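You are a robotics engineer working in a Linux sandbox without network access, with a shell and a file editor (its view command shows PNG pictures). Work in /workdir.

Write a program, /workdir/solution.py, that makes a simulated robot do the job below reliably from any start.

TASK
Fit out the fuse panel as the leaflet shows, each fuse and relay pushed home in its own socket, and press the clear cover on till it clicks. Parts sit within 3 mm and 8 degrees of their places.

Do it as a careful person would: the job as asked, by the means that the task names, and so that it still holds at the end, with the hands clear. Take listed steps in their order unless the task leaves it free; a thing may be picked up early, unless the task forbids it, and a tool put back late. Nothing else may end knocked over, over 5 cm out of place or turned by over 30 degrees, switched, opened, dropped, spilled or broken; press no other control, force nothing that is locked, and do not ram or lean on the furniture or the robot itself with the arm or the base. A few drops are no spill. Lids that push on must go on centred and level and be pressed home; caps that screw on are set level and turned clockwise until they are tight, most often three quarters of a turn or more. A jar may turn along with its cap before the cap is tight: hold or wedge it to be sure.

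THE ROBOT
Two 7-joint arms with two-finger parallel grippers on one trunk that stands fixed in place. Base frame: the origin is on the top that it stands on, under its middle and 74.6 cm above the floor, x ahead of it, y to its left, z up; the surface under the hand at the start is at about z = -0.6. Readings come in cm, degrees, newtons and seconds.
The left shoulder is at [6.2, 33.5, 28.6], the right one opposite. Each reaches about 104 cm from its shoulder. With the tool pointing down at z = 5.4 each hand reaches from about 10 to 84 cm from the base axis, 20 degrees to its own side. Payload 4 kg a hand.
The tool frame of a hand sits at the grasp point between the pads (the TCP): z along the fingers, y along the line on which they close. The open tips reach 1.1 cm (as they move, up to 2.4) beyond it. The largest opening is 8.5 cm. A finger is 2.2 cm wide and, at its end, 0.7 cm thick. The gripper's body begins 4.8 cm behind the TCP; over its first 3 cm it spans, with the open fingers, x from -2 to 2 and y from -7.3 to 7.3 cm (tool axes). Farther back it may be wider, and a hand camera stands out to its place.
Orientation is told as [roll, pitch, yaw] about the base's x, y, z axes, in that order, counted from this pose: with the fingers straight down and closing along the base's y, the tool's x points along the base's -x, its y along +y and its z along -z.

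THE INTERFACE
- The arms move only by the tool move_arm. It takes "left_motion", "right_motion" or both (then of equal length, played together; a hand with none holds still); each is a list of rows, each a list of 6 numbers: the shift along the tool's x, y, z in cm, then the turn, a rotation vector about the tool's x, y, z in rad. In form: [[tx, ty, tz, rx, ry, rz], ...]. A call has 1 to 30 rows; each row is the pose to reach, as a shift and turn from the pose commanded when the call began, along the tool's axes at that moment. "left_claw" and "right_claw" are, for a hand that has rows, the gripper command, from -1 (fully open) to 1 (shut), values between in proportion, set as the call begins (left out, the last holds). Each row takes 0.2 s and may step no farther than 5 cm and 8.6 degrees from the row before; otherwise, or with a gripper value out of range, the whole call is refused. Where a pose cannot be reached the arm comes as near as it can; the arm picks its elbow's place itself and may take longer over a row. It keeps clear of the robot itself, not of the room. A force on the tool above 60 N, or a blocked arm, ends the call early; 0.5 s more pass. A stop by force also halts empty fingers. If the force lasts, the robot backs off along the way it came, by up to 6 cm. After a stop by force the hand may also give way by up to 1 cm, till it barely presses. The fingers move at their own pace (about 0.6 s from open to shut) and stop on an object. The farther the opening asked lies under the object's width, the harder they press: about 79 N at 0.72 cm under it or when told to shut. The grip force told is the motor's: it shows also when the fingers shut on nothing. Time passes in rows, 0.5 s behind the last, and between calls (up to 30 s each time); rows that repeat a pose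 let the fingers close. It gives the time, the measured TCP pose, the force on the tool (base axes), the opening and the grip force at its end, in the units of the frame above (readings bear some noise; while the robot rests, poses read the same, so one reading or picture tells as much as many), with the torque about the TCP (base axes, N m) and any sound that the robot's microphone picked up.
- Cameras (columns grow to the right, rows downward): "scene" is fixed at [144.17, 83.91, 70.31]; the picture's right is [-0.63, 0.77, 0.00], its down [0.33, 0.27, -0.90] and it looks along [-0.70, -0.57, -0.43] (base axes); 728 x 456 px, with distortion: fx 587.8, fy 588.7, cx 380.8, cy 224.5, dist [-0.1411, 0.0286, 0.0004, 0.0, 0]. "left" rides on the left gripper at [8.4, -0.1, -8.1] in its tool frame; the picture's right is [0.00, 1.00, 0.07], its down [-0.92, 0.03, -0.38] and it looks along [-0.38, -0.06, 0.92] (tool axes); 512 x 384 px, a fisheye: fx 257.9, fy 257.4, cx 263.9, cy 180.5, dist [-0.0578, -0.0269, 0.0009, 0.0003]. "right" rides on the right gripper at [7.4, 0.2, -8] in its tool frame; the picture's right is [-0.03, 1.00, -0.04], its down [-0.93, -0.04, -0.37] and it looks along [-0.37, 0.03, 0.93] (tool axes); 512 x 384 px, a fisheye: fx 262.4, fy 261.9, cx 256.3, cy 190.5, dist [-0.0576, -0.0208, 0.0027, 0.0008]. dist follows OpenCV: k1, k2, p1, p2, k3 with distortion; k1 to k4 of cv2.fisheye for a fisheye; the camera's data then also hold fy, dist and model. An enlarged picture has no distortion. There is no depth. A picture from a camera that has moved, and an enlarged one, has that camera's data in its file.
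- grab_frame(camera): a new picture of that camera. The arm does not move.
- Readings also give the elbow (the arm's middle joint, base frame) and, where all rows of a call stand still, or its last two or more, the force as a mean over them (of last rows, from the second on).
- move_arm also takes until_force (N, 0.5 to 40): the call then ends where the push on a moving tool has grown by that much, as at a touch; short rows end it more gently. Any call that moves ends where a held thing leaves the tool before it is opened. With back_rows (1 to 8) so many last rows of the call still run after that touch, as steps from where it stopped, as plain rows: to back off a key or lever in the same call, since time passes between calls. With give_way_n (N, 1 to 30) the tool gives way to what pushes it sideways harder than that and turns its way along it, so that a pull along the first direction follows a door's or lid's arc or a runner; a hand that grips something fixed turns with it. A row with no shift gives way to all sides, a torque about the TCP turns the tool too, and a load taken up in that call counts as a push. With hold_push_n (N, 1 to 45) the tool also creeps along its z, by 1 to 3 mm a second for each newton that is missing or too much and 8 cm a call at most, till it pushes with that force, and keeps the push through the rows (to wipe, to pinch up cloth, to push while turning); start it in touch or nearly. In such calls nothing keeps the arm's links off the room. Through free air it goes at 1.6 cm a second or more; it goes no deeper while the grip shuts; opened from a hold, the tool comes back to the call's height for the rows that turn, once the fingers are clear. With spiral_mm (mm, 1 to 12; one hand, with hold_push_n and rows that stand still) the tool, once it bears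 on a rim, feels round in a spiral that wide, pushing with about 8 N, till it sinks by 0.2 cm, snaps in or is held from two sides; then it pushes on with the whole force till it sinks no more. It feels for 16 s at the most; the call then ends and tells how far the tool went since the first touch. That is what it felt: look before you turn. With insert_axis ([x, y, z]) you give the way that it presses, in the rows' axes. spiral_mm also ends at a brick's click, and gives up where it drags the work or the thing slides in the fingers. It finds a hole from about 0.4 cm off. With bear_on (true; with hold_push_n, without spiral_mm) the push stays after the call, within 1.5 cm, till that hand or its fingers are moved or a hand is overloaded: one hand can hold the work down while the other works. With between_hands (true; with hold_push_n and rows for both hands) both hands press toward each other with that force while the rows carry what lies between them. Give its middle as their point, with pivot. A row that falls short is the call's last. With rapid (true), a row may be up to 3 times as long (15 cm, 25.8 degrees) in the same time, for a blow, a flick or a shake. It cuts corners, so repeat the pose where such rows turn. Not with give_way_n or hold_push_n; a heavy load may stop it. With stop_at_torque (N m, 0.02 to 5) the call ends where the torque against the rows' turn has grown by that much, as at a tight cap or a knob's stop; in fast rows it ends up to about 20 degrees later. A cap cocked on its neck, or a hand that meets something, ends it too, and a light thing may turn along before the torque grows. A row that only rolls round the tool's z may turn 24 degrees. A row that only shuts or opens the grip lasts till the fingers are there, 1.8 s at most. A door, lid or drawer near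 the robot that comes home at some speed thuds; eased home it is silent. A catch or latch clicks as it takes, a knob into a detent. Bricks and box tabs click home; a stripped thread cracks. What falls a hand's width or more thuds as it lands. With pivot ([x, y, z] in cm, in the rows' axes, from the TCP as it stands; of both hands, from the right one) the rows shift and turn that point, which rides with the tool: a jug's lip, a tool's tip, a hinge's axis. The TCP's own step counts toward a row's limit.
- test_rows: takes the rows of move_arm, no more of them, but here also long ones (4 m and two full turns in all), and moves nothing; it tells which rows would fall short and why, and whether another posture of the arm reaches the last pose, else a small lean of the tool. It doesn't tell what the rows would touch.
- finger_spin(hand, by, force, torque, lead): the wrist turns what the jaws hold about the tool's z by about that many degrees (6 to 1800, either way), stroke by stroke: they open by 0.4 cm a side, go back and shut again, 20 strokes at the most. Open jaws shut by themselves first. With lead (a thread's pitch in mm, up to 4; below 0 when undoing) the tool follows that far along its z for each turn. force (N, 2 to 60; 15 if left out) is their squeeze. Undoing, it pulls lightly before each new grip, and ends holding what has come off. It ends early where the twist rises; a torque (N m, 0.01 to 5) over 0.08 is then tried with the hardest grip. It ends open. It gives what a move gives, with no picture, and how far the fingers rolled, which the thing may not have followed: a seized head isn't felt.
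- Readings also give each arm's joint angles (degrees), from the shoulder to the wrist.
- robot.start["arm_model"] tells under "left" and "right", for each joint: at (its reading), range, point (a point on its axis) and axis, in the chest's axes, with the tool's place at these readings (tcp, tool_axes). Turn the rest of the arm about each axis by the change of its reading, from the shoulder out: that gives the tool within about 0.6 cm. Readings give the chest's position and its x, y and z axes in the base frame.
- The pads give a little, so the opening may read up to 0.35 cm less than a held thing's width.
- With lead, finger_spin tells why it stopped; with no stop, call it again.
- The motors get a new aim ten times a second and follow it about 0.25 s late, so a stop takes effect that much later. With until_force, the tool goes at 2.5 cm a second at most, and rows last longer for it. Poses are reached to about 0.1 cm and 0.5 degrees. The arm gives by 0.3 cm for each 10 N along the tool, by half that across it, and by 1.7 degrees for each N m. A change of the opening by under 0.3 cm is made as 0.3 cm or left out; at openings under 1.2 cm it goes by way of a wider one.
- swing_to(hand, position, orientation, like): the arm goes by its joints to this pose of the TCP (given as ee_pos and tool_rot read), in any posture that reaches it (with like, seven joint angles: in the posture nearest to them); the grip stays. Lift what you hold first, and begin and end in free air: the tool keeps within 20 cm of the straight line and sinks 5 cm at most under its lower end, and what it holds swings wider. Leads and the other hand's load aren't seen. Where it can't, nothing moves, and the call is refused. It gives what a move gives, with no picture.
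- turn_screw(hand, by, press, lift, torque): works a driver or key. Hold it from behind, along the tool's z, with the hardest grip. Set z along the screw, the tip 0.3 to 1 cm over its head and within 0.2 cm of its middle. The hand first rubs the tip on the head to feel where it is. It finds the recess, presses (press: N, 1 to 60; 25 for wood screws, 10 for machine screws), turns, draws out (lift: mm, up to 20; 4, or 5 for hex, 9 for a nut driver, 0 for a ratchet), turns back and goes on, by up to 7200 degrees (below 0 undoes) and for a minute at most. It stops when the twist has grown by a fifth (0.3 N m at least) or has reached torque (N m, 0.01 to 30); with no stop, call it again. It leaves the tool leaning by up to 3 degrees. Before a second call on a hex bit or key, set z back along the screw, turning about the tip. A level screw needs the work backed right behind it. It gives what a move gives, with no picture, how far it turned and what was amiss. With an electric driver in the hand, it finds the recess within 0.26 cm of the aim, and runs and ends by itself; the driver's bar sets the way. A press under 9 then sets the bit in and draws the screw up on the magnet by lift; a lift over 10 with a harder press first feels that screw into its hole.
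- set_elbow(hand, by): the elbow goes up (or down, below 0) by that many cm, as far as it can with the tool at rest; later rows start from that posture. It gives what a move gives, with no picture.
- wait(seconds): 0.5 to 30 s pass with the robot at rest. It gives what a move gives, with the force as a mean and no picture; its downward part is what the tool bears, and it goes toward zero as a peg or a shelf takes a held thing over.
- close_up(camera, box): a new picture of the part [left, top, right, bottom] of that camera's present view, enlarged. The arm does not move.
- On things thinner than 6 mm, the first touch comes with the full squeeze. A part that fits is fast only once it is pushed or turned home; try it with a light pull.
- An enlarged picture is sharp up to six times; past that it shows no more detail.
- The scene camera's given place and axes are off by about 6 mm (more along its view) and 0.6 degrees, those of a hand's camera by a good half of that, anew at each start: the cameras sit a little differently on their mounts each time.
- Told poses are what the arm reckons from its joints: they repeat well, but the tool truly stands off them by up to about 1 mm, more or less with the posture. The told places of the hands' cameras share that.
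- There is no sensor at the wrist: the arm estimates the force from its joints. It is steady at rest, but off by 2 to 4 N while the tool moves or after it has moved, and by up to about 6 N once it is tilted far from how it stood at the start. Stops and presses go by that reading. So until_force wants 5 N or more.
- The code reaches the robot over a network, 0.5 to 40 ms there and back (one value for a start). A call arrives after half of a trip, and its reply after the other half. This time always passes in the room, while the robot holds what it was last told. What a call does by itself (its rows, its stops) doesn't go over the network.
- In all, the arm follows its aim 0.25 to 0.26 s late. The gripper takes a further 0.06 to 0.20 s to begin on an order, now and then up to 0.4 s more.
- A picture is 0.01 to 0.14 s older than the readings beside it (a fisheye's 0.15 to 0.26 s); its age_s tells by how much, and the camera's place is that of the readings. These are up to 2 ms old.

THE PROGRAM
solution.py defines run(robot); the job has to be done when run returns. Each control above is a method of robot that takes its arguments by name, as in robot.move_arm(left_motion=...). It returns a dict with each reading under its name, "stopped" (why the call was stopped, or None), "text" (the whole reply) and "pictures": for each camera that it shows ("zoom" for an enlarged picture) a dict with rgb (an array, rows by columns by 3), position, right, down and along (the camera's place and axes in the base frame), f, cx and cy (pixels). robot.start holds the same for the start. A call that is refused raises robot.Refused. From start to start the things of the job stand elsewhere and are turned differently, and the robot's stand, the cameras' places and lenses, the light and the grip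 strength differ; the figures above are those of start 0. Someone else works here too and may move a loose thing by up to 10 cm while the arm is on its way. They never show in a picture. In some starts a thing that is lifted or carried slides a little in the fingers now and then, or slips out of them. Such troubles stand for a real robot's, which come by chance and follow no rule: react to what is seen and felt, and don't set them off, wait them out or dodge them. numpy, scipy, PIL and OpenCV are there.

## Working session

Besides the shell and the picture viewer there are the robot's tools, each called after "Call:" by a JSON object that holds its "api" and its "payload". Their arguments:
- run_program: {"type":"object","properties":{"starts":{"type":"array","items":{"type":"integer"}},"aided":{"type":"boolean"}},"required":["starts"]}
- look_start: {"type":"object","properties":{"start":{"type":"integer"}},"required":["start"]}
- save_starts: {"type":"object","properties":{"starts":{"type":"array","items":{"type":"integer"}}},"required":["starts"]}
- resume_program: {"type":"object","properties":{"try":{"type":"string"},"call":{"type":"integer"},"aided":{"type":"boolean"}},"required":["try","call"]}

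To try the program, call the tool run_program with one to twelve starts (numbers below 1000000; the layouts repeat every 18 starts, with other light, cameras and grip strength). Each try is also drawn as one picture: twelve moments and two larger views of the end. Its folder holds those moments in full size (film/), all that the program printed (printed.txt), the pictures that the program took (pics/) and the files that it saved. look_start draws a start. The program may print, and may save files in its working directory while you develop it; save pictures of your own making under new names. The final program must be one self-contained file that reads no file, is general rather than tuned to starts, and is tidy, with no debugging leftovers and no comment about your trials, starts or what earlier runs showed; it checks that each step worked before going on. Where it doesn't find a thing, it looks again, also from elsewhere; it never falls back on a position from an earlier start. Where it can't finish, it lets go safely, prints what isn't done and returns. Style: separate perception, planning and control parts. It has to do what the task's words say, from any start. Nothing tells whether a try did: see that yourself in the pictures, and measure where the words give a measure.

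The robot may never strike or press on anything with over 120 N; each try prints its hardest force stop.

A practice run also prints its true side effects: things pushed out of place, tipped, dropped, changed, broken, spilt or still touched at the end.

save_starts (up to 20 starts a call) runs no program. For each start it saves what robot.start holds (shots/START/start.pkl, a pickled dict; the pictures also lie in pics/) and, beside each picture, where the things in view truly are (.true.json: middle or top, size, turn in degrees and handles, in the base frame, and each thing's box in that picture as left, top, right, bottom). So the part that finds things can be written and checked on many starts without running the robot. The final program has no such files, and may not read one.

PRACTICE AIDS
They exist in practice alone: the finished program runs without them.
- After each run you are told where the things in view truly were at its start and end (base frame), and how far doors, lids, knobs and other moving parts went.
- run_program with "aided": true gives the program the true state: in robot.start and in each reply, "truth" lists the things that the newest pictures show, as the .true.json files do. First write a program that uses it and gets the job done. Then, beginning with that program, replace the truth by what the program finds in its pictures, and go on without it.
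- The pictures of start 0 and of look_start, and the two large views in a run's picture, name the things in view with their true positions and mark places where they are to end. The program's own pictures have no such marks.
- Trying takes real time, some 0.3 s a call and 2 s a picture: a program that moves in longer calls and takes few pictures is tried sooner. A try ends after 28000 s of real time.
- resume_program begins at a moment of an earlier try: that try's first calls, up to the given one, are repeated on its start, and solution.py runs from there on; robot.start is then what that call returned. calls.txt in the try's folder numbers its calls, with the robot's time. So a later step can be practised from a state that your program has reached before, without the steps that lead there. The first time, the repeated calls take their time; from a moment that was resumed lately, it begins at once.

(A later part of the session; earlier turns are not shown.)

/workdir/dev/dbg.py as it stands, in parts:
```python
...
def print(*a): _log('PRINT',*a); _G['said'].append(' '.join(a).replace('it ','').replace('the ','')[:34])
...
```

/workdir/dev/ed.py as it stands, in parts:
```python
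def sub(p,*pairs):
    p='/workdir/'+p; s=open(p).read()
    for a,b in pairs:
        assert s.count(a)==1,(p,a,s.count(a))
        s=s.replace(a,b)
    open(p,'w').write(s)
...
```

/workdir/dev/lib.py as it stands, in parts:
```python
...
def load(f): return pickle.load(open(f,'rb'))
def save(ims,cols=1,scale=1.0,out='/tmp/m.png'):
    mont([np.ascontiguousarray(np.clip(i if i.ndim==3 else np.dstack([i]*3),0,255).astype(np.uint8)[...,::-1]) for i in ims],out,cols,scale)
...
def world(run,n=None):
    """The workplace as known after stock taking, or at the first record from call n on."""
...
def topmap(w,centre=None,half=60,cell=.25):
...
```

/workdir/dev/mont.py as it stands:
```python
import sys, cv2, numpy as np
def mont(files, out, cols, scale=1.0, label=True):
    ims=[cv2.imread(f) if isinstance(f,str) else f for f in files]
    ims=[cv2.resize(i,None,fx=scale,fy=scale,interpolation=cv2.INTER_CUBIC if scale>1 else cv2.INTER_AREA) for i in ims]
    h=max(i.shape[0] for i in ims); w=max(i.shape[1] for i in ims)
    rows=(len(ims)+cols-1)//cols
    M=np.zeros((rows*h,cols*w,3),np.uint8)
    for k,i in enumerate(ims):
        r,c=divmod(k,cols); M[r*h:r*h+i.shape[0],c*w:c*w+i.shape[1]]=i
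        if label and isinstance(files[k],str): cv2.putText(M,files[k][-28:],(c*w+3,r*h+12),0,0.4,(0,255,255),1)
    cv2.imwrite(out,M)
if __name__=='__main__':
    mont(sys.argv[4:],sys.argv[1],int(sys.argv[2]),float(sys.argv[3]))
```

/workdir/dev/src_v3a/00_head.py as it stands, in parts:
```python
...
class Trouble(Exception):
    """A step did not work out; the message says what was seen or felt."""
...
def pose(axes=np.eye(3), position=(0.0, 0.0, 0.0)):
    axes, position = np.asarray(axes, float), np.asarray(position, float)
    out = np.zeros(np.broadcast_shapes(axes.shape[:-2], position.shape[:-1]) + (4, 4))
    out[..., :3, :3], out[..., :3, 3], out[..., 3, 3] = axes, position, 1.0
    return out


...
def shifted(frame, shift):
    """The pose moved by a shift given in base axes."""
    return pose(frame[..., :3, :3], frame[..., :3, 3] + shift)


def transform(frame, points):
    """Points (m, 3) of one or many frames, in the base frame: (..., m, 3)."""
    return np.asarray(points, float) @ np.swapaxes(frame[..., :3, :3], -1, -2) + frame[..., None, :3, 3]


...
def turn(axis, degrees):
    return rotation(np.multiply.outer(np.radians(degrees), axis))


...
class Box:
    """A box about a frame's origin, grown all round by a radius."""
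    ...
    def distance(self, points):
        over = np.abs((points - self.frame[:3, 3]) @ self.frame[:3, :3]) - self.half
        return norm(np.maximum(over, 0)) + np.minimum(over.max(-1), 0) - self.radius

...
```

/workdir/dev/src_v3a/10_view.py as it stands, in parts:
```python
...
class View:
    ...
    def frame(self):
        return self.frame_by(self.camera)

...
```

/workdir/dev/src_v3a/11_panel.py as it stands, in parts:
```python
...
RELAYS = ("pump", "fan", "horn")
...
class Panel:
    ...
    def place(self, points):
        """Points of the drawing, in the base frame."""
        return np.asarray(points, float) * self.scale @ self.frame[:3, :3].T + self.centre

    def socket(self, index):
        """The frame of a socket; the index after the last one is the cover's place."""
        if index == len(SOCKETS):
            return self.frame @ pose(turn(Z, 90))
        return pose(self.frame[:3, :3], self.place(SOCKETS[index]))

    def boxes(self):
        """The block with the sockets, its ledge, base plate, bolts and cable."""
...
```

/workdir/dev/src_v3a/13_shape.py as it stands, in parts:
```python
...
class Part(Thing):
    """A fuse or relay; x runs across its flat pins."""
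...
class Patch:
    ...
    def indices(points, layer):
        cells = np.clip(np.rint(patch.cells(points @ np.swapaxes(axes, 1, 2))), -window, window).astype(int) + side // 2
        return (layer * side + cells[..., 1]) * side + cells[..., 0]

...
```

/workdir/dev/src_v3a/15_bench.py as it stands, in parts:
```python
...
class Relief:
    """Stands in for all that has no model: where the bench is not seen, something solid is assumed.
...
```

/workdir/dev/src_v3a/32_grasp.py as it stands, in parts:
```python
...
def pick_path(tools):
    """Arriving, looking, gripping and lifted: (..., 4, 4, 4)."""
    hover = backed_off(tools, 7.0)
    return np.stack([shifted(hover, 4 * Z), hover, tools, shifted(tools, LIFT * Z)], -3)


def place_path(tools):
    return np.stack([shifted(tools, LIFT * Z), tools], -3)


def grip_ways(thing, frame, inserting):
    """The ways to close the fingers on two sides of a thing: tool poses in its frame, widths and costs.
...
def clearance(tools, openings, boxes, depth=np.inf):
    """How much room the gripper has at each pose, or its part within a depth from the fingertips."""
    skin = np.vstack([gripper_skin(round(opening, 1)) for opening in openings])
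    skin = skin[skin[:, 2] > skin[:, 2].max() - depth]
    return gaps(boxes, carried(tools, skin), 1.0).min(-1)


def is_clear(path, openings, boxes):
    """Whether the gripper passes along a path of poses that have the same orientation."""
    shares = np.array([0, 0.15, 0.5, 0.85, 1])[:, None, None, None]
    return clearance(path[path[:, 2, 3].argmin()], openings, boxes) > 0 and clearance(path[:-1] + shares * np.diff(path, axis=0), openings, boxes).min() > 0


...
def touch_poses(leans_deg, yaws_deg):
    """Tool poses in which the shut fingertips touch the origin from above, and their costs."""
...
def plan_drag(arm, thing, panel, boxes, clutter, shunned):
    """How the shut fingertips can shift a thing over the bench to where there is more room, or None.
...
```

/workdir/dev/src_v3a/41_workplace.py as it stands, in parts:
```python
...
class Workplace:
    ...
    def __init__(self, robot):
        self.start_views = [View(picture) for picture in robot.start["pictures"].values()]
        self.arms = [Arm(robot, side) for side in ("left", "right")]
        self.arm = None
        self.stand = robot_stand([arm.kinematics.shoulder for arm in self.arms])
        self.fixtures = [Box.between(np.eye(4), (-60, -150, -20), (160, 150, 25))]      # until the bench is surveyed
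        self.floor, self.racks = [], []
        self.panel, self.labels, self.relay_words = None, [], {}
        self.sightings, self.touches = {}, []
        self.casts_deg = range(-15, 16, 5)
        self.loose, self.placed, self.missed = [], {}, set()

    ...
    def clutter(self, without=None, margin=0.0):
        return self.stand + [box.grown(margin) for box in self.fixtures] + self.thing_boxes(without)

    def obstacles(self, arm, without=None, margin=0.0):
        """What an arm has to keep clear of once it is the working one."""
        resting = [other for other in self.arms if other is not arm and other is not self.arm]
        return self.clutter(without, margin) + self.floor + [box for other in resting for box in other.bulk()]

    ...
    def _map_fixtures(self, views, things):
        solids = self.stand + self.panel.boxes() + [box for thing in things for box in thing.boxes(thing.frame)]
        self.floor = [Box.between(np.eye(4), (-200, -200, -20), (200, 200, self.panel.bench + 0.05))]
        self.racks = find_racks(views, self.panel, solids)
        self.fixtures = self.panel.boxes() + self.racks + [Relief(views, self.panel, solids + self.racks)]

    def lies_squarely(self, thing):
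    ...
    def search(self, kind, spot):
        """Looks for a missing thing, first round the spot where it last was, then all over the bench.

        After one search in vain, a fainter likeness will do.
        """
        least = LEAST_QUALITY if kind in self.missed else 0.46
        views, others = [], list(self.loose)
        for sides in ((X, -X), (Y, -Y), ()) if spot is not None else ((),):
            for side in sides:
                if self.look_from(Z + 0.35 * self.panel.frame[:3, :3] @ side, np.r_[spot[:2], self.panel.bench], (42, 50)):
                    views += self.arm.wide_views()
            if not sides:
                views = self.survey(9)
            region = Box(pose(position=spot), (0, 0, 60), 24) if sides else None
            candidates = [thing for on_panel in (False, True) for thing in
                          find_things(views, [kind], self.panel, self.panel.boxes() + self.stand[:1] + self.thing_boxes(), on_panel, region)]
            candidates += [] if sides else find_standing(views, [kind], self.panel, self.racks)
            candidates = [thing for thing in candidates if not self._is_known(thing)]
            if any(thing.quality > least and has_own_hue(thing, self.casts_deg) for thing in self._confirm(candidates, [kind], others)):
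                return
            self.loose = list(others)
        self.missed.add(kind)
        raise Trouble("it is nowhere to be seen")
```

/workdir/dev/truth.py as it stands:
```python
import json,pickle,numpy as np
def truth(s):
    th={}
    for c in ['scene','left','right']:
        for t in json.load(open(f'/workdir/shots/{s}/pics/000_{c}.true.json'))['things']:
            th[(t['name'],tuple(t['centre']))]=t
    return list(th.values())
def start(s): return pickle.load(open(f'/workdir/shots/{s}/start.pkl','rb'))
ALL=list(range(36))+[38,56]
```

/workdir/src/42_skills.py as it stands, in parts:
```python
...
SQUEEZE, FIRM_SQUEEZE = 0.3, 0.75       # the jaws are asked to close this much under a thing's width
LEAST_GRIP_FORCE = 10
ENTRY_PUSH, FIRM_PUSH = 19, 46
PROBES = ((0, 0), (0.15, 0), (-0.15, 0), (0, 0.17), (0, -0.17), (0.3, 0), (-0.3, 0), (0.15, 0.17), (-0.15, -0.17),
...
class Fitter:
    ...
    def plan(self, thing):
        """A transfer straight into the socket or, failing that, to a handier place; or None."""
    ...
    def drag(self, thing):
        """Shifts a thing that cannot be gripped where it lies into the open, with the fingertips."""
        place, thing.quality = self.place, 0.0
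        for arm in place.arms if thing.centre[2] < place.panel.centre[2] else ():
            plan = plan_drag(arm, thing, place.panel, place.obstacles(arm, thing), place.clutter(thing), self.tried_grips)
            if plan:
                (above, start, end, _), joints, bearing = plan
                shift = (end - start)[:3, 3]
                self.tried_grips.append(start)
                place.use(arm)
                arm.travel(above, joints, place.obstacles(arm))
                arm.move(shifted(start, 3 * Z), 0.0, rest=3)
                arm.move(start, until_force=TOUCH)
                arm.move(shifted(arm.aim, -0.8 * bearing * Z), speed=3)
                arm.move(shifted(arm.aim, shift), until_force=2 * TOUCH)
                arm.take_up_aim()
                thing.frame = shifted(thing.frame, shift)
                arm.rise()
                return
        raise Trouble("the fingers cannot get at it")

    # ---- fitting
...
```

View /workdir/runs/042_start516/film.png

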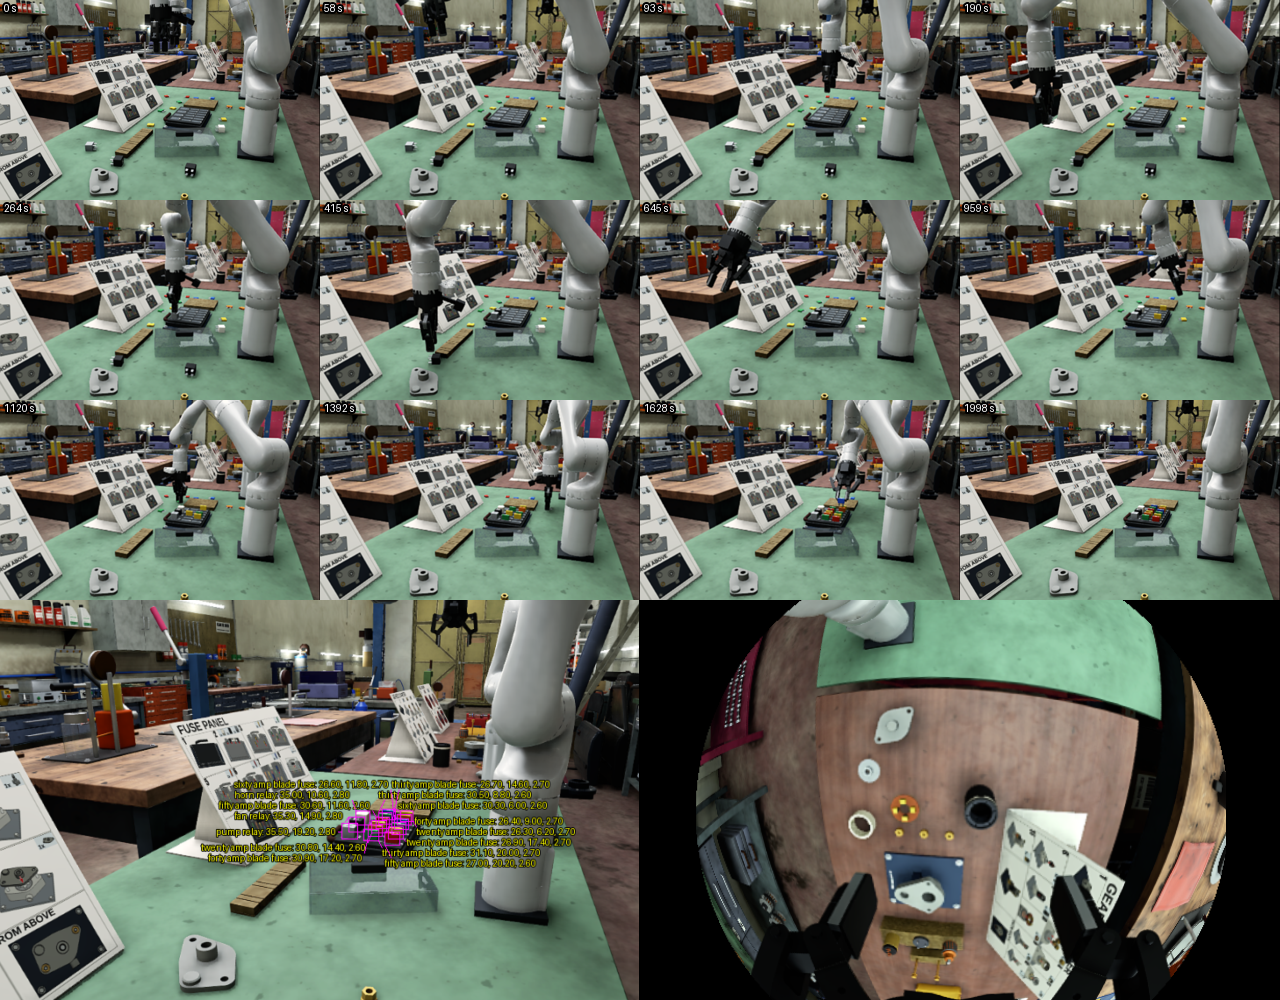

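View /tmp/m.png

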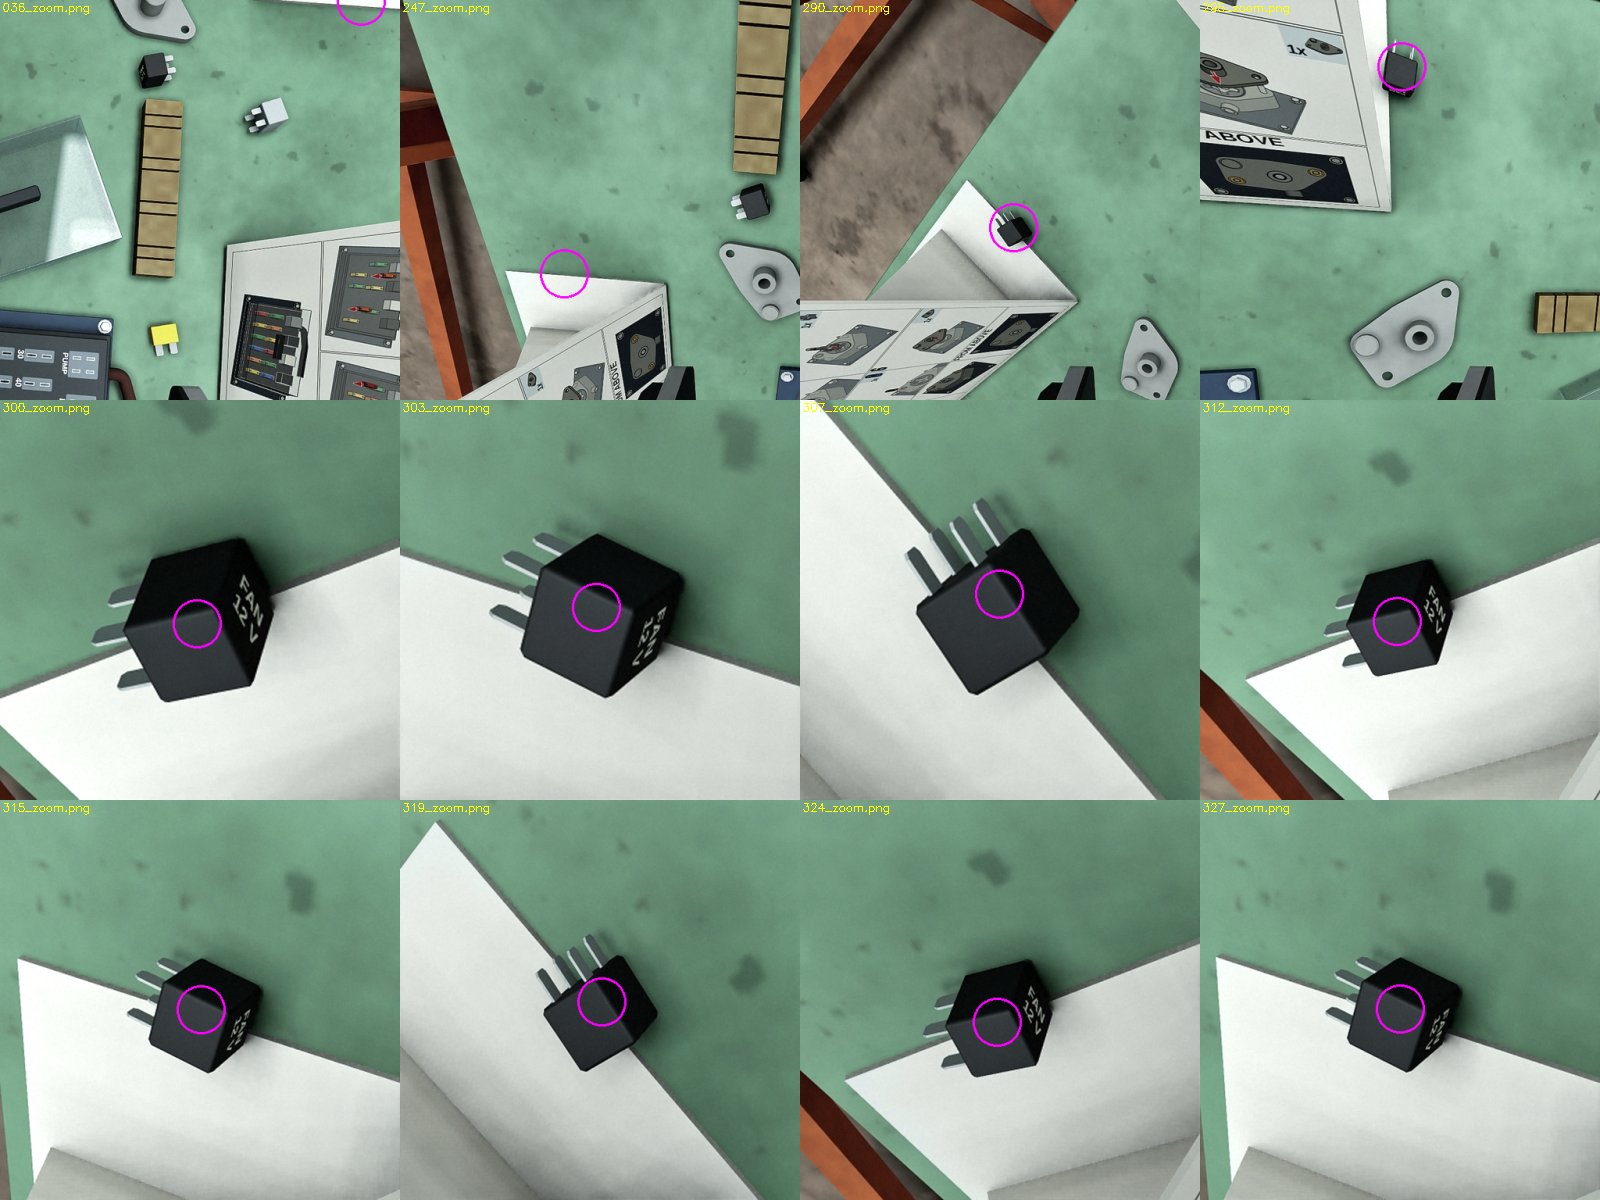

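```bash
cd /workdir && cat src/15_bench.py; grep -n "def gaps" -A16 src/30_kin.py; grep -n "def gripper_skin" -B1 -A22 src/30_kin.py; grep -n "HAND_BALLS =" -A3 src/30_kin.py; cat dev/rec.py
```

```text
# ======================================================================================
# Perception: what else stands on the bench
# ======================================================================================

RACK_HEIGHT = 1.65


def share_of_views(views, masks, points):
    """For each point, the share of the views that show it in which it lies in their mask."""
    values, shown = zip(*(view.sample(np.float32(mask), points) for view, mask in zip(views, masks)))
    return np.sum(np.multiply(values, shown), 0) / np.maximum(np.sum(shown, 0), 1)


def footprints(boxes, points, margin):
    """Which points of a level sheet have one of the boxes near them or up to 4 cm above."""
    return np.any([gaps(boxes, as_balls(points + lift * Z, margin)) < 0 for lift in (0, 2, 4)], 0)


def find_racks(views, panel, solids):
    """Boxes for the low wooden racks."""
    cell = 0.25
    height = RACK_HEIGHT * panel.scale
    xs, ys = np.arange(-55, 55, cell), np.arange(-35, 35, cell)
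    level = pose(panel.frame[:3, :3], [*panel.centre[:2], panel.bench])
    points = sheet(level, xs, ys, height)
    wood = share_of_views(views, [Colours(view, view.rgb).wood for view in views], points) > 0.6
    wood[wood] = ~footprints(solids, points[wood], 0.9)
    wood = ndimage.binary_opening(ndimage.binary_closing(wood, np.ones((4, 4))), np.ones((4, 4)))
    racks = []
    for outline in cv2.findContours(np.uint8(wood), cv2.RETR_EXTERNAL, cv2.CHAIN_APPROX_SIMPLE)[0]:
        middle, size, yaw_deg = cv2.minAreaRect(np.float32(outline * cell + [xs[0], ys[0]]))
        if 30 < np.prod(size) < 400 and cv2.contourArea(outline) * cell ** 2 > 0.7 * np.prod(size):
            racks.append(Box(level @ pose(turn(Z, yaw_deg), [*middle, 0]), [*np.add(size, cell) / 2, height]))
    return racks


class Relief:
    """Stands in for all that has no model: where the bench is not seen, something solid is assumed.

    It is taken to rise steeply from its rim; a large thing behind the panel is a leaflet that leans back from its foot.
    """
    CELL = 0.6

    def __init__(self, views, panel, solids):
        xs, ys, zs = (np.arange(low, high, self.CELL) for low, high in ((-75, 75), (-60, 60), (0, 34)))
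        level = pose(panel.frame[:3, :3], [*panel.centre[:2], panel.bench])
        self.to_cells = inverse(level @ pose(self.CELL * np.eye(3), [xs[0], ys[0], 0]))
        points = sheet(level, xs, ys)
        taken = share_of_views(views, [Colours(view, cv2.GaussianBlur(view.rgb, (0, 0), 1.5)).bench for view in views], points) < 0.15
        taken = ~ndimage.binary_opening(~taken, np.ones((3, 3)))
        taken[taken] = ~footprints(solids, points[taken], 2.0)
        taken = ndimage.binary_opening(taken, np.ones((2, 2)))
        depths = ndimage.distance_transform_edt(taken)
        leaflets = ndimage.binary_opening(taken, np.ones((12, 12))) & (ys[:, None] > 15)
        highest = np.where((ys[:, None] > 15) & (np.abs(xs) > 38), 29.0, 24.0)
        behind = ndimage.maximum_filter1d(leaflets, 51, axis=0, origin=25).cumsum(0)
        behind *= np.diff(behind, axis=0, prepend=0)
        depths = np.maximum(depths, ndimage.maximum_filter1d(behind, 7, axis=1))
        self.heights = np.where(depths > 0, np.minimum(1.0 + 1.8 * self.CELL * depths, highest), -1)
        self._lower_beside_leaflet(taken, leaflets, len(xs) // 2)
        self.field = np.float32(ndimage.distance_transform_edt(zs > self.heights.T[..., None]) - 0.5) * self.CELL

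    def _lower_beside_leaflet(self, taken, leaflets, column):
        """The job's leaflet is no wider than its foot; beside that, it only hides the bench."""
        if leaflets[:, column].any():
            foot = leaflets[:, column - 15:column + 15].any(1).argmax()
            runs = ndimage.label(taken[foot + 1:foot + 4].any(0))[0]
            across = np.flatnonzero(runs == runs[column])
            if runs[column] and len(across) * self.CELL > 38:
                for side in (slice(max(across[0] - 20, 0), across[0]), slice(across[-1] + 1, across[-1] + 21)):
                    self.heights[foot:foot + 36, side] = np.minimum(self.heights[foot:foot + 36, side], 1.0)

    def grown(self, margin):
        """The relief is generous as it is."""
        return self

    def distance(self, points):
        cells = transform(self.to_cells, np.reshape(points, (-1, 3)))
        return ndimage.map_coordinates(self.field, cells.T, order=1, mode="nearest").reshape(np.shape(points)[:-1])


def robot_stand(shoulders):
    """Boxes for the arms' columns and feet, and for the mast between them."""
    boxes = [Box.rod((0, 0, 0), (0, 0, 6), 6.5), Box.between(np.eye(4), (-13, -3, 8), (6, 3, 11)), Box.rod((0, 0, 10), (-16, 0, 70), 2.5)]
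    for shoulder in shoulders:
        foot = shoulder * [1, 1, 0]
        boxes += [Box.rod(foot, shoulder, 5.2), Box(pose(position=foot - Z), [5.5, 5.5, 1.6])]
    return boxes
140:def gaps(boxes, balls, enough=4.0):
141-    """The gap between each ball and the nearest box, as far as it is less than enough."""
142-    centres, radii = balls[..., :3], balls[..., 3]
143-    out = np.full(radii.shape, float(enough))
144-    if out.size:
145-        flat = centres.reshape(-1, 3)
146-        middle = (flat.min(0) + flat.max(0)) / 2
147-        spread = (norm(centres - middle) + radii).max() + enough
148-        for box in boxes:
149-            if box.distance(middle) < spread:
150-                out = np.minimum(out, box.distance(centres) - radii)
151-    return out
152-
153-
154-def travel_time(a, b):
155-    change = np.abs(a - b)
156-    return 2.4 * change.max(-1) + 0.3 * change.sum(-1)
93-@functools.cache
94:def gripper_skin(opening):
95-    """Points on the gripper in the tool's frame, each with the gap that it should keep: (n, 4)."""
96-    y, tip = opening / 2, fingertip(opening)
97-    finger = [((-1.1, y, tip - 3.8), (1.1, y + 0.68, tip), 0.4, 0.06),
98-              ((-0.75, y + 0.68, tip - 3.8), (0.75, y + 1.35, tip - 0.55), 0.5, 0.1),
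99-              ((-1.4, y, tip - 5.3), (1.4, y + 3.1, tip - 3.85), 0.9, 0.3),
100-              ((-1.95, 1.0, -9.0), (1.95, 6.3 + 0.24 * y, tip - 6.0), 1.6, 0.3)]
101-    body = [((-5.2, -1.7, -12.2), (-3.0, 1.7, -8.3), 1.2, 0.6),
102-            ((6.6, -1.9, -11.8), (10.2, 1.9, -7.6), 1.3, 0.7),
103-            ((3.0, -1.5, -12.5), (6.6, 1.5, -10.0), 2.0, 0.7),
104-            ((3.0, -4.5, -16.5), (7.8, 4.5, -14.0), 2.0, 0.9)]
105-    skin = [(0, 0, z, 4.8) for z in (-10.5, -13.0)]
106-    for boxes, mirrors in ((finger, (1, -1)), (body, (1,))):
107-        for (low, high, spacing, gap), mirror in itertools.product(boxes, mirrors):
108-            skin += [(px, mirror * py, pz, gap) for px, py, pz in Box.between(np.eye(4), low, high).surface(spacing)]
109-    return np.array(skin)
110-
111-
112-HAND_BALLS = np.array([(0, -1.7, 0.7, 2.4), (0, 1.7, 0.7, 2.4), (0, -3.4, -3, 3.0), (0, 3.4, -3, 3.0),
113-                       (0, -4.4, -7, 3.2), (0, 4.4, -7, 3.2), (-1, 0, -10.5, 4.9), (8.4, 0, -9.7, 3.3),
114-                       (5, -2.5, -15, 3.6), (5, 2.5, -15, 3.6)])
115-
116-
112:HAND_BALLS = np.array([(0, -1.7, 0.7, 2.4), (0, 1.7, 0.7, 2.4), (0, -3.4, -3, 3.0), (0, 3.4, -3, 3.0),
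113-                       (0, -4.4, -7, 3.2), (0, 4.4, -7, 3.2), (-1, 0, -10.5, 4.9), (8.4, 0, -9.7, 3.3),
114-                       (5, -2.5, -15, 3.6), (5, 2.5, -15, 3.6)])
115-

import pickle, zlib
class Recorder:
    def __init__(self, robot):
        self.r=robot; self.start=robot.start; self.Refused=robot.Refused; self.n=0; self.log=open('log.txt','w'); self.truth=robot.start.get('truth'); self.time=0; self.refusals=0
    def __getattr__(self,name):
        def call(**kw):
            if self.time>LIMIT: raise TimeoutError
            try: rep=getattr(self.r,name)(**kw)
            except self.Refused as e:
                self.log.write(f'REFUSED {name} {e} { {k:(v if isinstance(v,str) else np.round(v,1).tolist()) for k,v in kw.items() if not k.endswith("motion")} }\n'); self.refusals+=1; raise
            self.n+=1; self.time=rep.get('time',self.time); self.last=rep
            if rep.get('truth'): self.truth=rep['truth']
            side=kw.get('hand') or ('left' if 'left_motion' in kw else 'right' if 'right_motion' in kw else None)
            if side:
                extra=[l for l in rep['text'].split('\n') if not l.startswith(('left_','right_','chest','time','left joints','right joints','stops so far'))]
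                opt={k:(np.round(v,2).tolist() if not isinstance(v,str) else v) for k,v in kw.items() if not k.endswith('motion') and k not in('hand','orientation','insert_axis')}
                self.log.write(f"{self.n} t={self.time} {name} {side} {opt} -> {rep[side+'_ee_pos']} {rep[side+'_tool_rot']} F{rep[side+'_force']} op {rep[side+'_opening']} {rep[side+'_finger_force']} q{np.round(rep[side+'_joint angles']).astype(int).tolist()} {extra}\n"); self.log.flush()
            return rep
        return call
def pack(v):
    d=dict(v.__dict__); d['rgb']=cv2.imencode('.jpg',v.rgb,[cv2.IMWRITE_JPEG_QUALITY,97,cv2.IMWRITE_JPEG_SAMPLING_FACTOR,cv2.IMWRITE_JPEG_SAMPLING_FACTOR_444])[1]; d['camera']=(v.camera.mount,dict(v.camera.palette.__dict__),v.camera.joint_errors_deg); return d
```

```bash
cd /workdir && python - <<'P'
import json,numpy as np
for n in ('236','256','263','269','278','283','290','295'):
    e=json.load(open(f'runs/042_start516/pics/{n}_zoom.json')); print(n,np.round(e['position'],1),np.round(e['along'],2))
P
cat > dev/t97.py <<'P'
exec(open('/workdir/dev/lib.py').read())
w=world('040_start426'); p=w.panel; R=w.fixtures[-1]
im=topmap(w,[50,40],45,.15); 
def px(q): return (int((q[0]-50+45)/.15),int((45-(q[1]-40))/.15))
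im=np.ascontiguousarray(im); cv2.circle(im,px([65.8,59.7]),10,(255,0,255),2)
save([im],1,1.4)
for y in range(72,46,-2):
    c=transform(R.to_cells,[(x,y,0) for x in range(54,80,2)]).round().astype(int); print(y,R.heights[c[:,1],c[:,0]].round().astype(int))
P
python dev/t97.py
```

```text
236 [50.7 53.2 17.8] [-0.4  -0.07 -0.91]
256 [29.6 51.7 18.7] [ 0.74  0.13 -0.66]
263 [37.8 48.6 17.7] [ 0.38  0.13 -0.92]
269 [37.9 48.6 19.7] [ 0.38  0.13 -0.92]
278 [46.2 46.7 17.3] [ 0.39 -0.22 -0.9 ]
283 [50.9 44.1 21.8] [ 0.38 -0.21 -0.9 ]
290 [55.  31.1 38.4] [-0.15  0.48 -0.86]
295 [56.3 58.6 38.2] [-0.26 -0.31 -0.91]
72 [18 19 20 22 25 29 29 29 29 29 29 29 29]
70 [15 15 18 22 25 29 29 29 29 29 29 29 29]
68 [12 15 18 22 26 29 29 29 29 29 29 29 29]
66 [11 15 18 22 26 29 29 29 29 29 29 29 29]
64 [12 15 18 23 26 29 29 29 29 29 29 29 29]
62 [12 15 18 23 26 29 29 29 29 29 29 29 29]
60 [-1  4  9 12 15 19 29 29 29 29 29 29 29]
58 [-1 -1 -1 -1 -1 -1 -1 -1 -1  2  5 10 13]
56 [-1 -1 -1 -1 -1 -1 -1 -1 -1  2  6 10 13]
54 [-1 -1 -1 -1 -1 -1 -1 -1 -1  2  5  9 13]
52 [-1 -1 -1 -1 -1 -1 -1 -1 -1  2  5  9 13]
50 [-1 -1 -1 -1 -1 -1 -1 -1 -1  2  5 10 13]
48 [-1 -1 -1 -1 -1 -1 -1 -1 -1  2  5 10 13]
```

View /tmp/m.png

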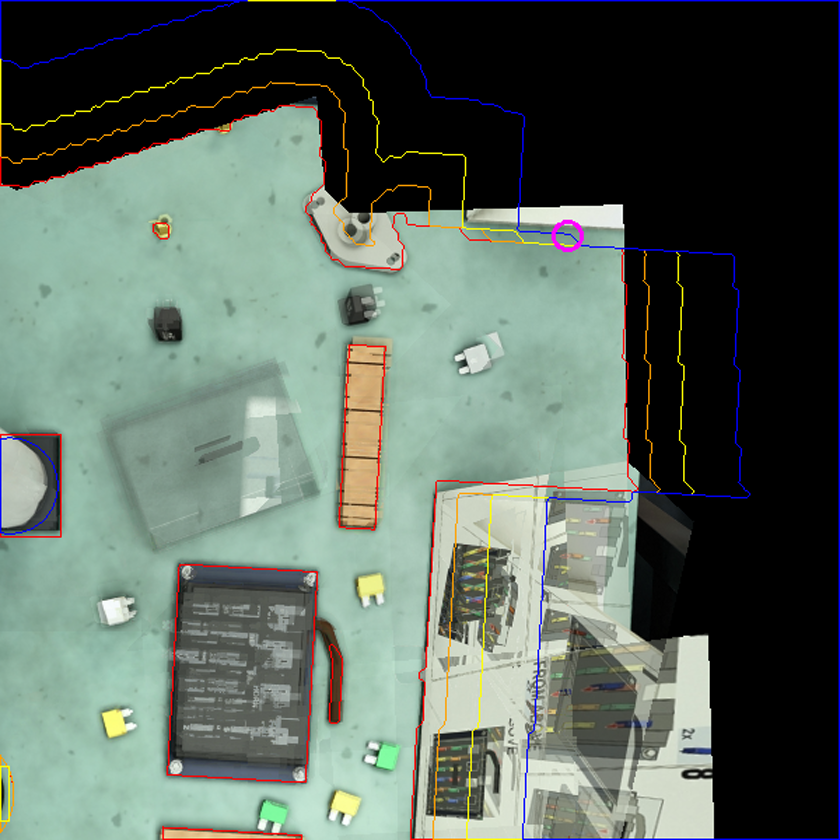

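```bash
cd /workdir && cat src/31_views.py | sed -n 1,46p; cp -r src dev/src_v3; cat > dev/e.py <<'P'
from ed import *
sub('src/15_bench.py',
("""        xs, ys, zs = (np.arange(low, high, self.CELL)""","""        self.views, self.panel, self.solids = views, panel, solids
        xs, ys, zs = (np.arange(low, high, self.CELL)"""),
("""    def grown(self, margin):
""","""    def take_in(self, views):
        \"\"\"Frees what further views show to be bare bench.\"\"\"
        self.field = np.maximum(self.field, Relief(self.views + views, self.panel, self.solids).field)

    def hollow(self, centre, radius):
        \"\"\"Frees a ball, for a thing that is in plain sight where something solid was assumed.\"\"\"
        offsets = zip(np.indices(self.field.shape, sparse=True), transform(self.to_cells, [centre])[0])
        self.field = np.maximum(self.field, radius - self.CELL * np.sqrt(sum((cells - middle) ** 2 for cells, middle in offsets)))

    def grown(self, margin):
"""))
sub('src/41_workplace.py',
("self.floor, self.racks = [], []","self.floor, self.racks, self.relief = [], [], None"),
("""        self.fixtures = self.panel.boxes() + self.racks + [Relief(views, self.panel, solids + self.racks)]
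""","""        self.relief = Relief(views, self.panel, solids + self.racks)
        self.fixtures = self.panel.boxes() + self.racks + [self.relief]
"""),
("""            region = Box(pose(position=spot)""","""            self.relief.take_in(views)
            region = Box(pose(position=spot)"""))
sub('src/42_skills.py',
("""        raise Trouble("the fingers cannot get at it")
""","""        place.relief.hollow(thing.centre, STRAY_ROOM)
        raise Trouble("the fingers cannot get at it")
"""),
("""LEAST_GRIP_FORCE = 10
""","""STRAY_ROOM = 5.0                        # so far round a thing that seems walled in, the fingers feel their way
LEAST_GRIP_FORCE = 10
"""))
P
(cd dev && python e.py); cat > dev/t98.py <<'P'
exec(open('/workdir/dev/lib.py').read())
w=world('040_start426'); p=w.panel; F=Fitter(w); F.socket=p.socket(15)
t=Part('fan',p.scale,0); print(t.radius,[r[2].round(2) for r in t.rests])
base=w.relief.field.copy()
for yaw in (0,45,90):
  t.frame=pose(turn(Z,yaw-12)@turn(Y,-90),[65.3,59.8,p.bench+1.75]); t.quality=.7; w.loose=[t]+[x for x in w.loose if x.kind not in RELAYS]
  for r in (0,4,5,6):
    w.relief.field=base.copy()
    if r: w.relief.hollow(t.centre,r)
    t0=time.time(); pl=F.plan(t); a=w.arms[0]
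    d=plan_drag(a,t,p,w.obstacles(a,t),w.clutter(t),[])
    print(yaw,r,pl and ((t.frame@pl.skew@pl.grip)[:3,1:3].T.round(2).tolist(),pl.inserting),d and (d[0][1][:3,2].round(2),(d[0][2]-d[0][1])[:3,3].round(1),d[2]),round(time.time()-t0))
P
python dev/t98.py
```

```text
# ======================================================================================
# Planning: where to look from
# ======================================================================================

SIGHT_AXES = turn(Y, -10)       # its z is the middle of what the hand camera sees past the fingers


def leaning(leans_deg, count=8):
    """Directions that lean from straight up by these angles, all round."""
    lean, azimuth = np.radians(grid(leans_deg, np.arange(count) * 360 / count)).T
    directions = np.c_[np.sin(lean) * np.cos(azimuth), np.sin(lean) * np.sin(azimuth), np.cos(lean)]
    return np.unique(directions.round(6) + 0.0, axis=0)


def view_poses(camera_place, target, wanted_side, distances, leans_deg=(0, 12, 24, 36, 46)):
    """Tool poses that put the target before the camera, and what each costs for its wrong side or distance."""
    sides = np.vstack([wanted_side, leaning(leans_deg)])
    side_index, roll, distance = grid(range(len(sides)), range(0, 360, 45), distances).T
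    sides = sides[side_index.astype(int)]
    across = unit(np.cross(Y, -sides))
    axes = np.stack([across, np.cross(-sides, across), -sides], -1) @ turn(Z, roll) @ SIGHT_AXES.T
    tools = pose(axes, target + sides * distance[:, None] - axes @ camera_place)
    off_side = np.degrees(np.arccos(np.clip(sides @ wanted_side, -1, 1)))
    return tools, 0.25 * off_side + 0.3 * np.abs(distance - distances[0])


def in_sight(eyes, targets, boxes, spare=1.0):
    """Whether the lines from the eyes to the targets pass the boxes."""
    points = eyes + np.multiply.outer(np.linspace(0.05, 0.9, 14), targets - eyes)
    return gaps(boxes, as_balls(points), spare + 1).min(0) > spare


def survey_poses(camera_place, panel):
    """Tool poses that look down on the bench round the panel, from before the leaflet."""
    spots = transform(panel.frame, grid(range(-36, 37, 12), (-16, -2, 12), [-3]))
    tools = np.vstack([view_poses(camera_place, spot, Z, [45], (18, 32))[0][::3] for spot in spots])
    eyes = transform(inverse(panel.frame) @ tools, [camera_place])[:, 0]
    return tools[eyes[:, 1] < 22]


def covered(tools, camera_place, cells):
    """Which cells of the bench the wide views from each tool pose show well."""
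    rays = cells - transform(tools, [camera_place])
    local = rays @ (tools[..., :3, :3] @ SIGHT_AXES)
    inside = (np.abs(local[..., :2]) < local[..., 2:] * [0.4, 0.72]).all(-1)
    return inside & (norm(rays) < 62) & (unit(rays)[..., 2] < -0.7)
Still running in the background as job /tmp/bash_jobs.1000/6d74aa27c697 (pid 16363).
```

```bash
tail -14 /tmp/bash_jobs.1000/6d74aa27c697/stdout; cat /tmp/bash_jobs.1000/6d74aa27c697/stderr
```

```text
    return inside & (norm(rays) < 62) & (unit(rays)[..., 2] < -0.7)
3.0 [array([1.  , 0.  , 0.  , 1.12]), array([0.  , 1.  , 0.  , 1.31])]
0 0 None None 49
0 4 None None 56
0 5 None None 64
0 6 None None 66
45 0 None None 62
45 4 None None 62
45 5 None None 67
45 6 None None 69
90 0 None None 63
90 4 None None 63
90 5 None None 66
90 6 None None 64
```

```bash
cd /workdir && sed -n 117,139p src/30_kin.py; sed -n 158,200p src/30_kin.py; cat > dev/t99.py <<'P'
exec(open('/workdir/dev/lib.py').read())
w=world('040_start426'); p=w.panel; F=Fitter(w); F.socket=p.socket(15); a=w.arms[0]; print(a.side,w.relief is w.fixtures[-1])
t=Part('fan',p.scale,0)
t.frame=pose(turn(Z,-12)@turn(Y,-90),[65.3,59.8,p.bench+1.75]); t.quality=.7; w.loose=[t]+[x for x in w.loose if x.kind not in RELAYS]
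for r in (5,6,7,8):
  w.relief.hollow(t.centre,r); boxes=w.obstacles(a,t); print(r,w.relief.distance(t.centre))
  ways,widths,costs=grip_ways(t,t.frame,False); T=t.frame@ways
  c=np.array([clearance(T[k],[widths[k],widths[k]+.6],boxes) for k in range(len(T))]); ok=[k for k in np.flatnonzero(c>0) if is_clear(pick_path(T[k]),[widths[k],widths[k]+.6],boxes)]
  print(' grips',len(T),(c>0).sum(),c.max().round(2),len(ok))
  tools,_=touch_poses((0,12,24,35,46,57),np.arange(0,360,45)); S=shifted(tools,t.centre+1.2*Z); c=clearance(S,[0.],boxes)
  print(' touch',(c>0).sum(),sum(is_clear(place_path(S[k]),[0.],boxes) for k in np.flatnonzero(c>0)))
P
python dev/t99.py
```

```text
def as_balls(centres, radius=0.0):
    return np.concatenate([centres, np.broadcast_to(radius, centres.shape[:-1] + (1,))], -1)


def carried(tools, balls):
    """Balls (x, y, z, radius) that ride with the tool, in the base frame."""
    return as_balls(transform(tools, balls[:, :3]), balls[:, 3:])


def arm_rods(kinematics, joints):
    """Both ends and the radius of the upper arm, the forearm and the wrist, and the tool's pose."""
    tool, points = kinematics.forward(joints)
    shoulder, elbow, wrist = (points[..., j, :] for j in (1, 3, 5))
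    flange = tool[..., :3, 3] - 16 * tool[..., :3, 2]
    return [(0.6 * shoulder + 0.4 * elbow, elbow, 6.0), (elbow, wrist, 5.4), (wrist, flange, 4.8)], tool


def arm_balls(kinematics, joints, hand_balls=HAND_BALLS[:0]):
    rods, tool = arm_rods(kinematics, joints)
    balls = [as_balls(a + (b - a) * t, radius) for (a, b, radius), count in zip(rods, (5, 7, 5)) for t in np.linspace(0, 1, count)]
    return np.concatenate([np.stack(balls, -2), carried(tool, hand_balls)], -2)



def detour(kinematics, a, b):
    """The length of the tool's path in a straight joint move, and by how much it exceeds the straight line."""
    places = kinematics.forward(np.linspace(a, b, 7))[0][..., :3, 3]
    length = norm(np.diff(places, axis=0)).sum(0)
    return length, length - norm(places[-1] - places[0])


def best_postures(kinematics, paths, costs, joints_now, boxes, is_free=lambda index: True):
    """Yields (cost, index, joints) for the tool paths (n, k, 4, 4) that the arm can follow, cheapest first."""
    if not len(paths):
        return
    joints, strain = kinematics.postures(paths)
    totals = np.asarray(costs, float)[:, None] + strain.max(1)
    if joints_now is not None:
        totals += 0.4 * travel_time(joints[:, 0], joints_now)
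    totals[np.abs(np.diff(joints, axis=1)).max((1, 3), initial=0) > np.radians(50)] = np.inf
    checked = np.zeros(len(paths), bool)
    while np.isfinite(totals.min()):
        index, way = np.unravel_index(totals.argmin(), totals.shape)
        if checked[index]:
            yield totals[index, way], index, joints[index, :, way]
            totals[index] = np.inf
        elif is_free(index):
            ways = np.flatnonzero(np.isfinite(totals[index]))
            gap = gaps(boxes, arm_balls(kinematics, joints[index][:, ways])).min((0, 2))
            totals[index, ways] += np.where(gap > 1.2, 4 - gap, np.inf)
            if joints_now is not None:
                totals[index, ways] += 0.15 * detour(kinematics, joints_now, joints[index, 0, ways])[1]
            checked[index] = True
        else:
            totals[index] = np.inf


def joint_line(a, b, step=np.radians(2.0)):
    return np.linspace(a, b, int(np.abs(b - a).max() / step) + 2)


def plan_route(kinematics, first, last, boxes, hand_balls):
    """Postures that lead from first to last by free, straight joint moves, or None."""
    ends = arm_balls(kinematics, np.array([first, last]), hand_balls)
    end_gaps, end_places = gaps(boxes, ends), kinematics.forward(np.array([first, last]))[0][:, :3, 3]

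left True
5 4.666650586006789
 grips 84 3 0.64 0
 touch 2 0
6 5.666650586006788
 grips 84 3 0.64 0
 touch 2 0
7 6.666650586006789
 grips 84 3 0.69 0
 touch 4 0
8 7.666650586006789
 grips 84 3 0.69 0
 touch 4 0
```

```bash
cd /workdir && cmp solution.py dev/final_v3.py && echo same && wc -l solution.py && ls && cat dev/t78.py
```

```text
same
2397 solution.py
dev
pics
runs
shots
solution.py
src
start0
exec(open('/workdir/dev/lib.py').read())
ims=[]
for run in sorted(_g.glob('/workdir/runs/'+sys.argv[1])):
    fs=sorted(_g.glob(run+'/film/*.png'))
    if not fs: continue
    d=json.load(open(run+'/pics/000_scene.json')); d['rgb']=cv2.imread(run+'/pics/000_scene.png')[...,::-1]; v=View(d); V=[v]
    for c in ('left','right'):
        e=json.load(open(f'{run}/pics/000_{c}.json')); e['rgb']=cv2.imread(f'{run}/pics/000_{c}.png')[...,::-1]; V.append(View(e))
    p=max((search_panel(x) for x in V),key=lambda f:f[0])[1]
    v.rgb=np.ascontiguousarray(cv2.resize(cv2.imread(fs[-1]),tuple(int(x) for x in v.size))[...,::-1])
    ims.append(text(Patch(v,p.centre+Z,150,16/150).rgb[45:-45].copy(),run[-8:]))
save(ims,4)
```

```bash
cd /workdir && python dev/t78.py '042_*'; ls -la /tmp/m.png
```

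```text
-rw-r--r-- 1 agent agent 981947 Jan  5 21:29 /tmp/m.png
```

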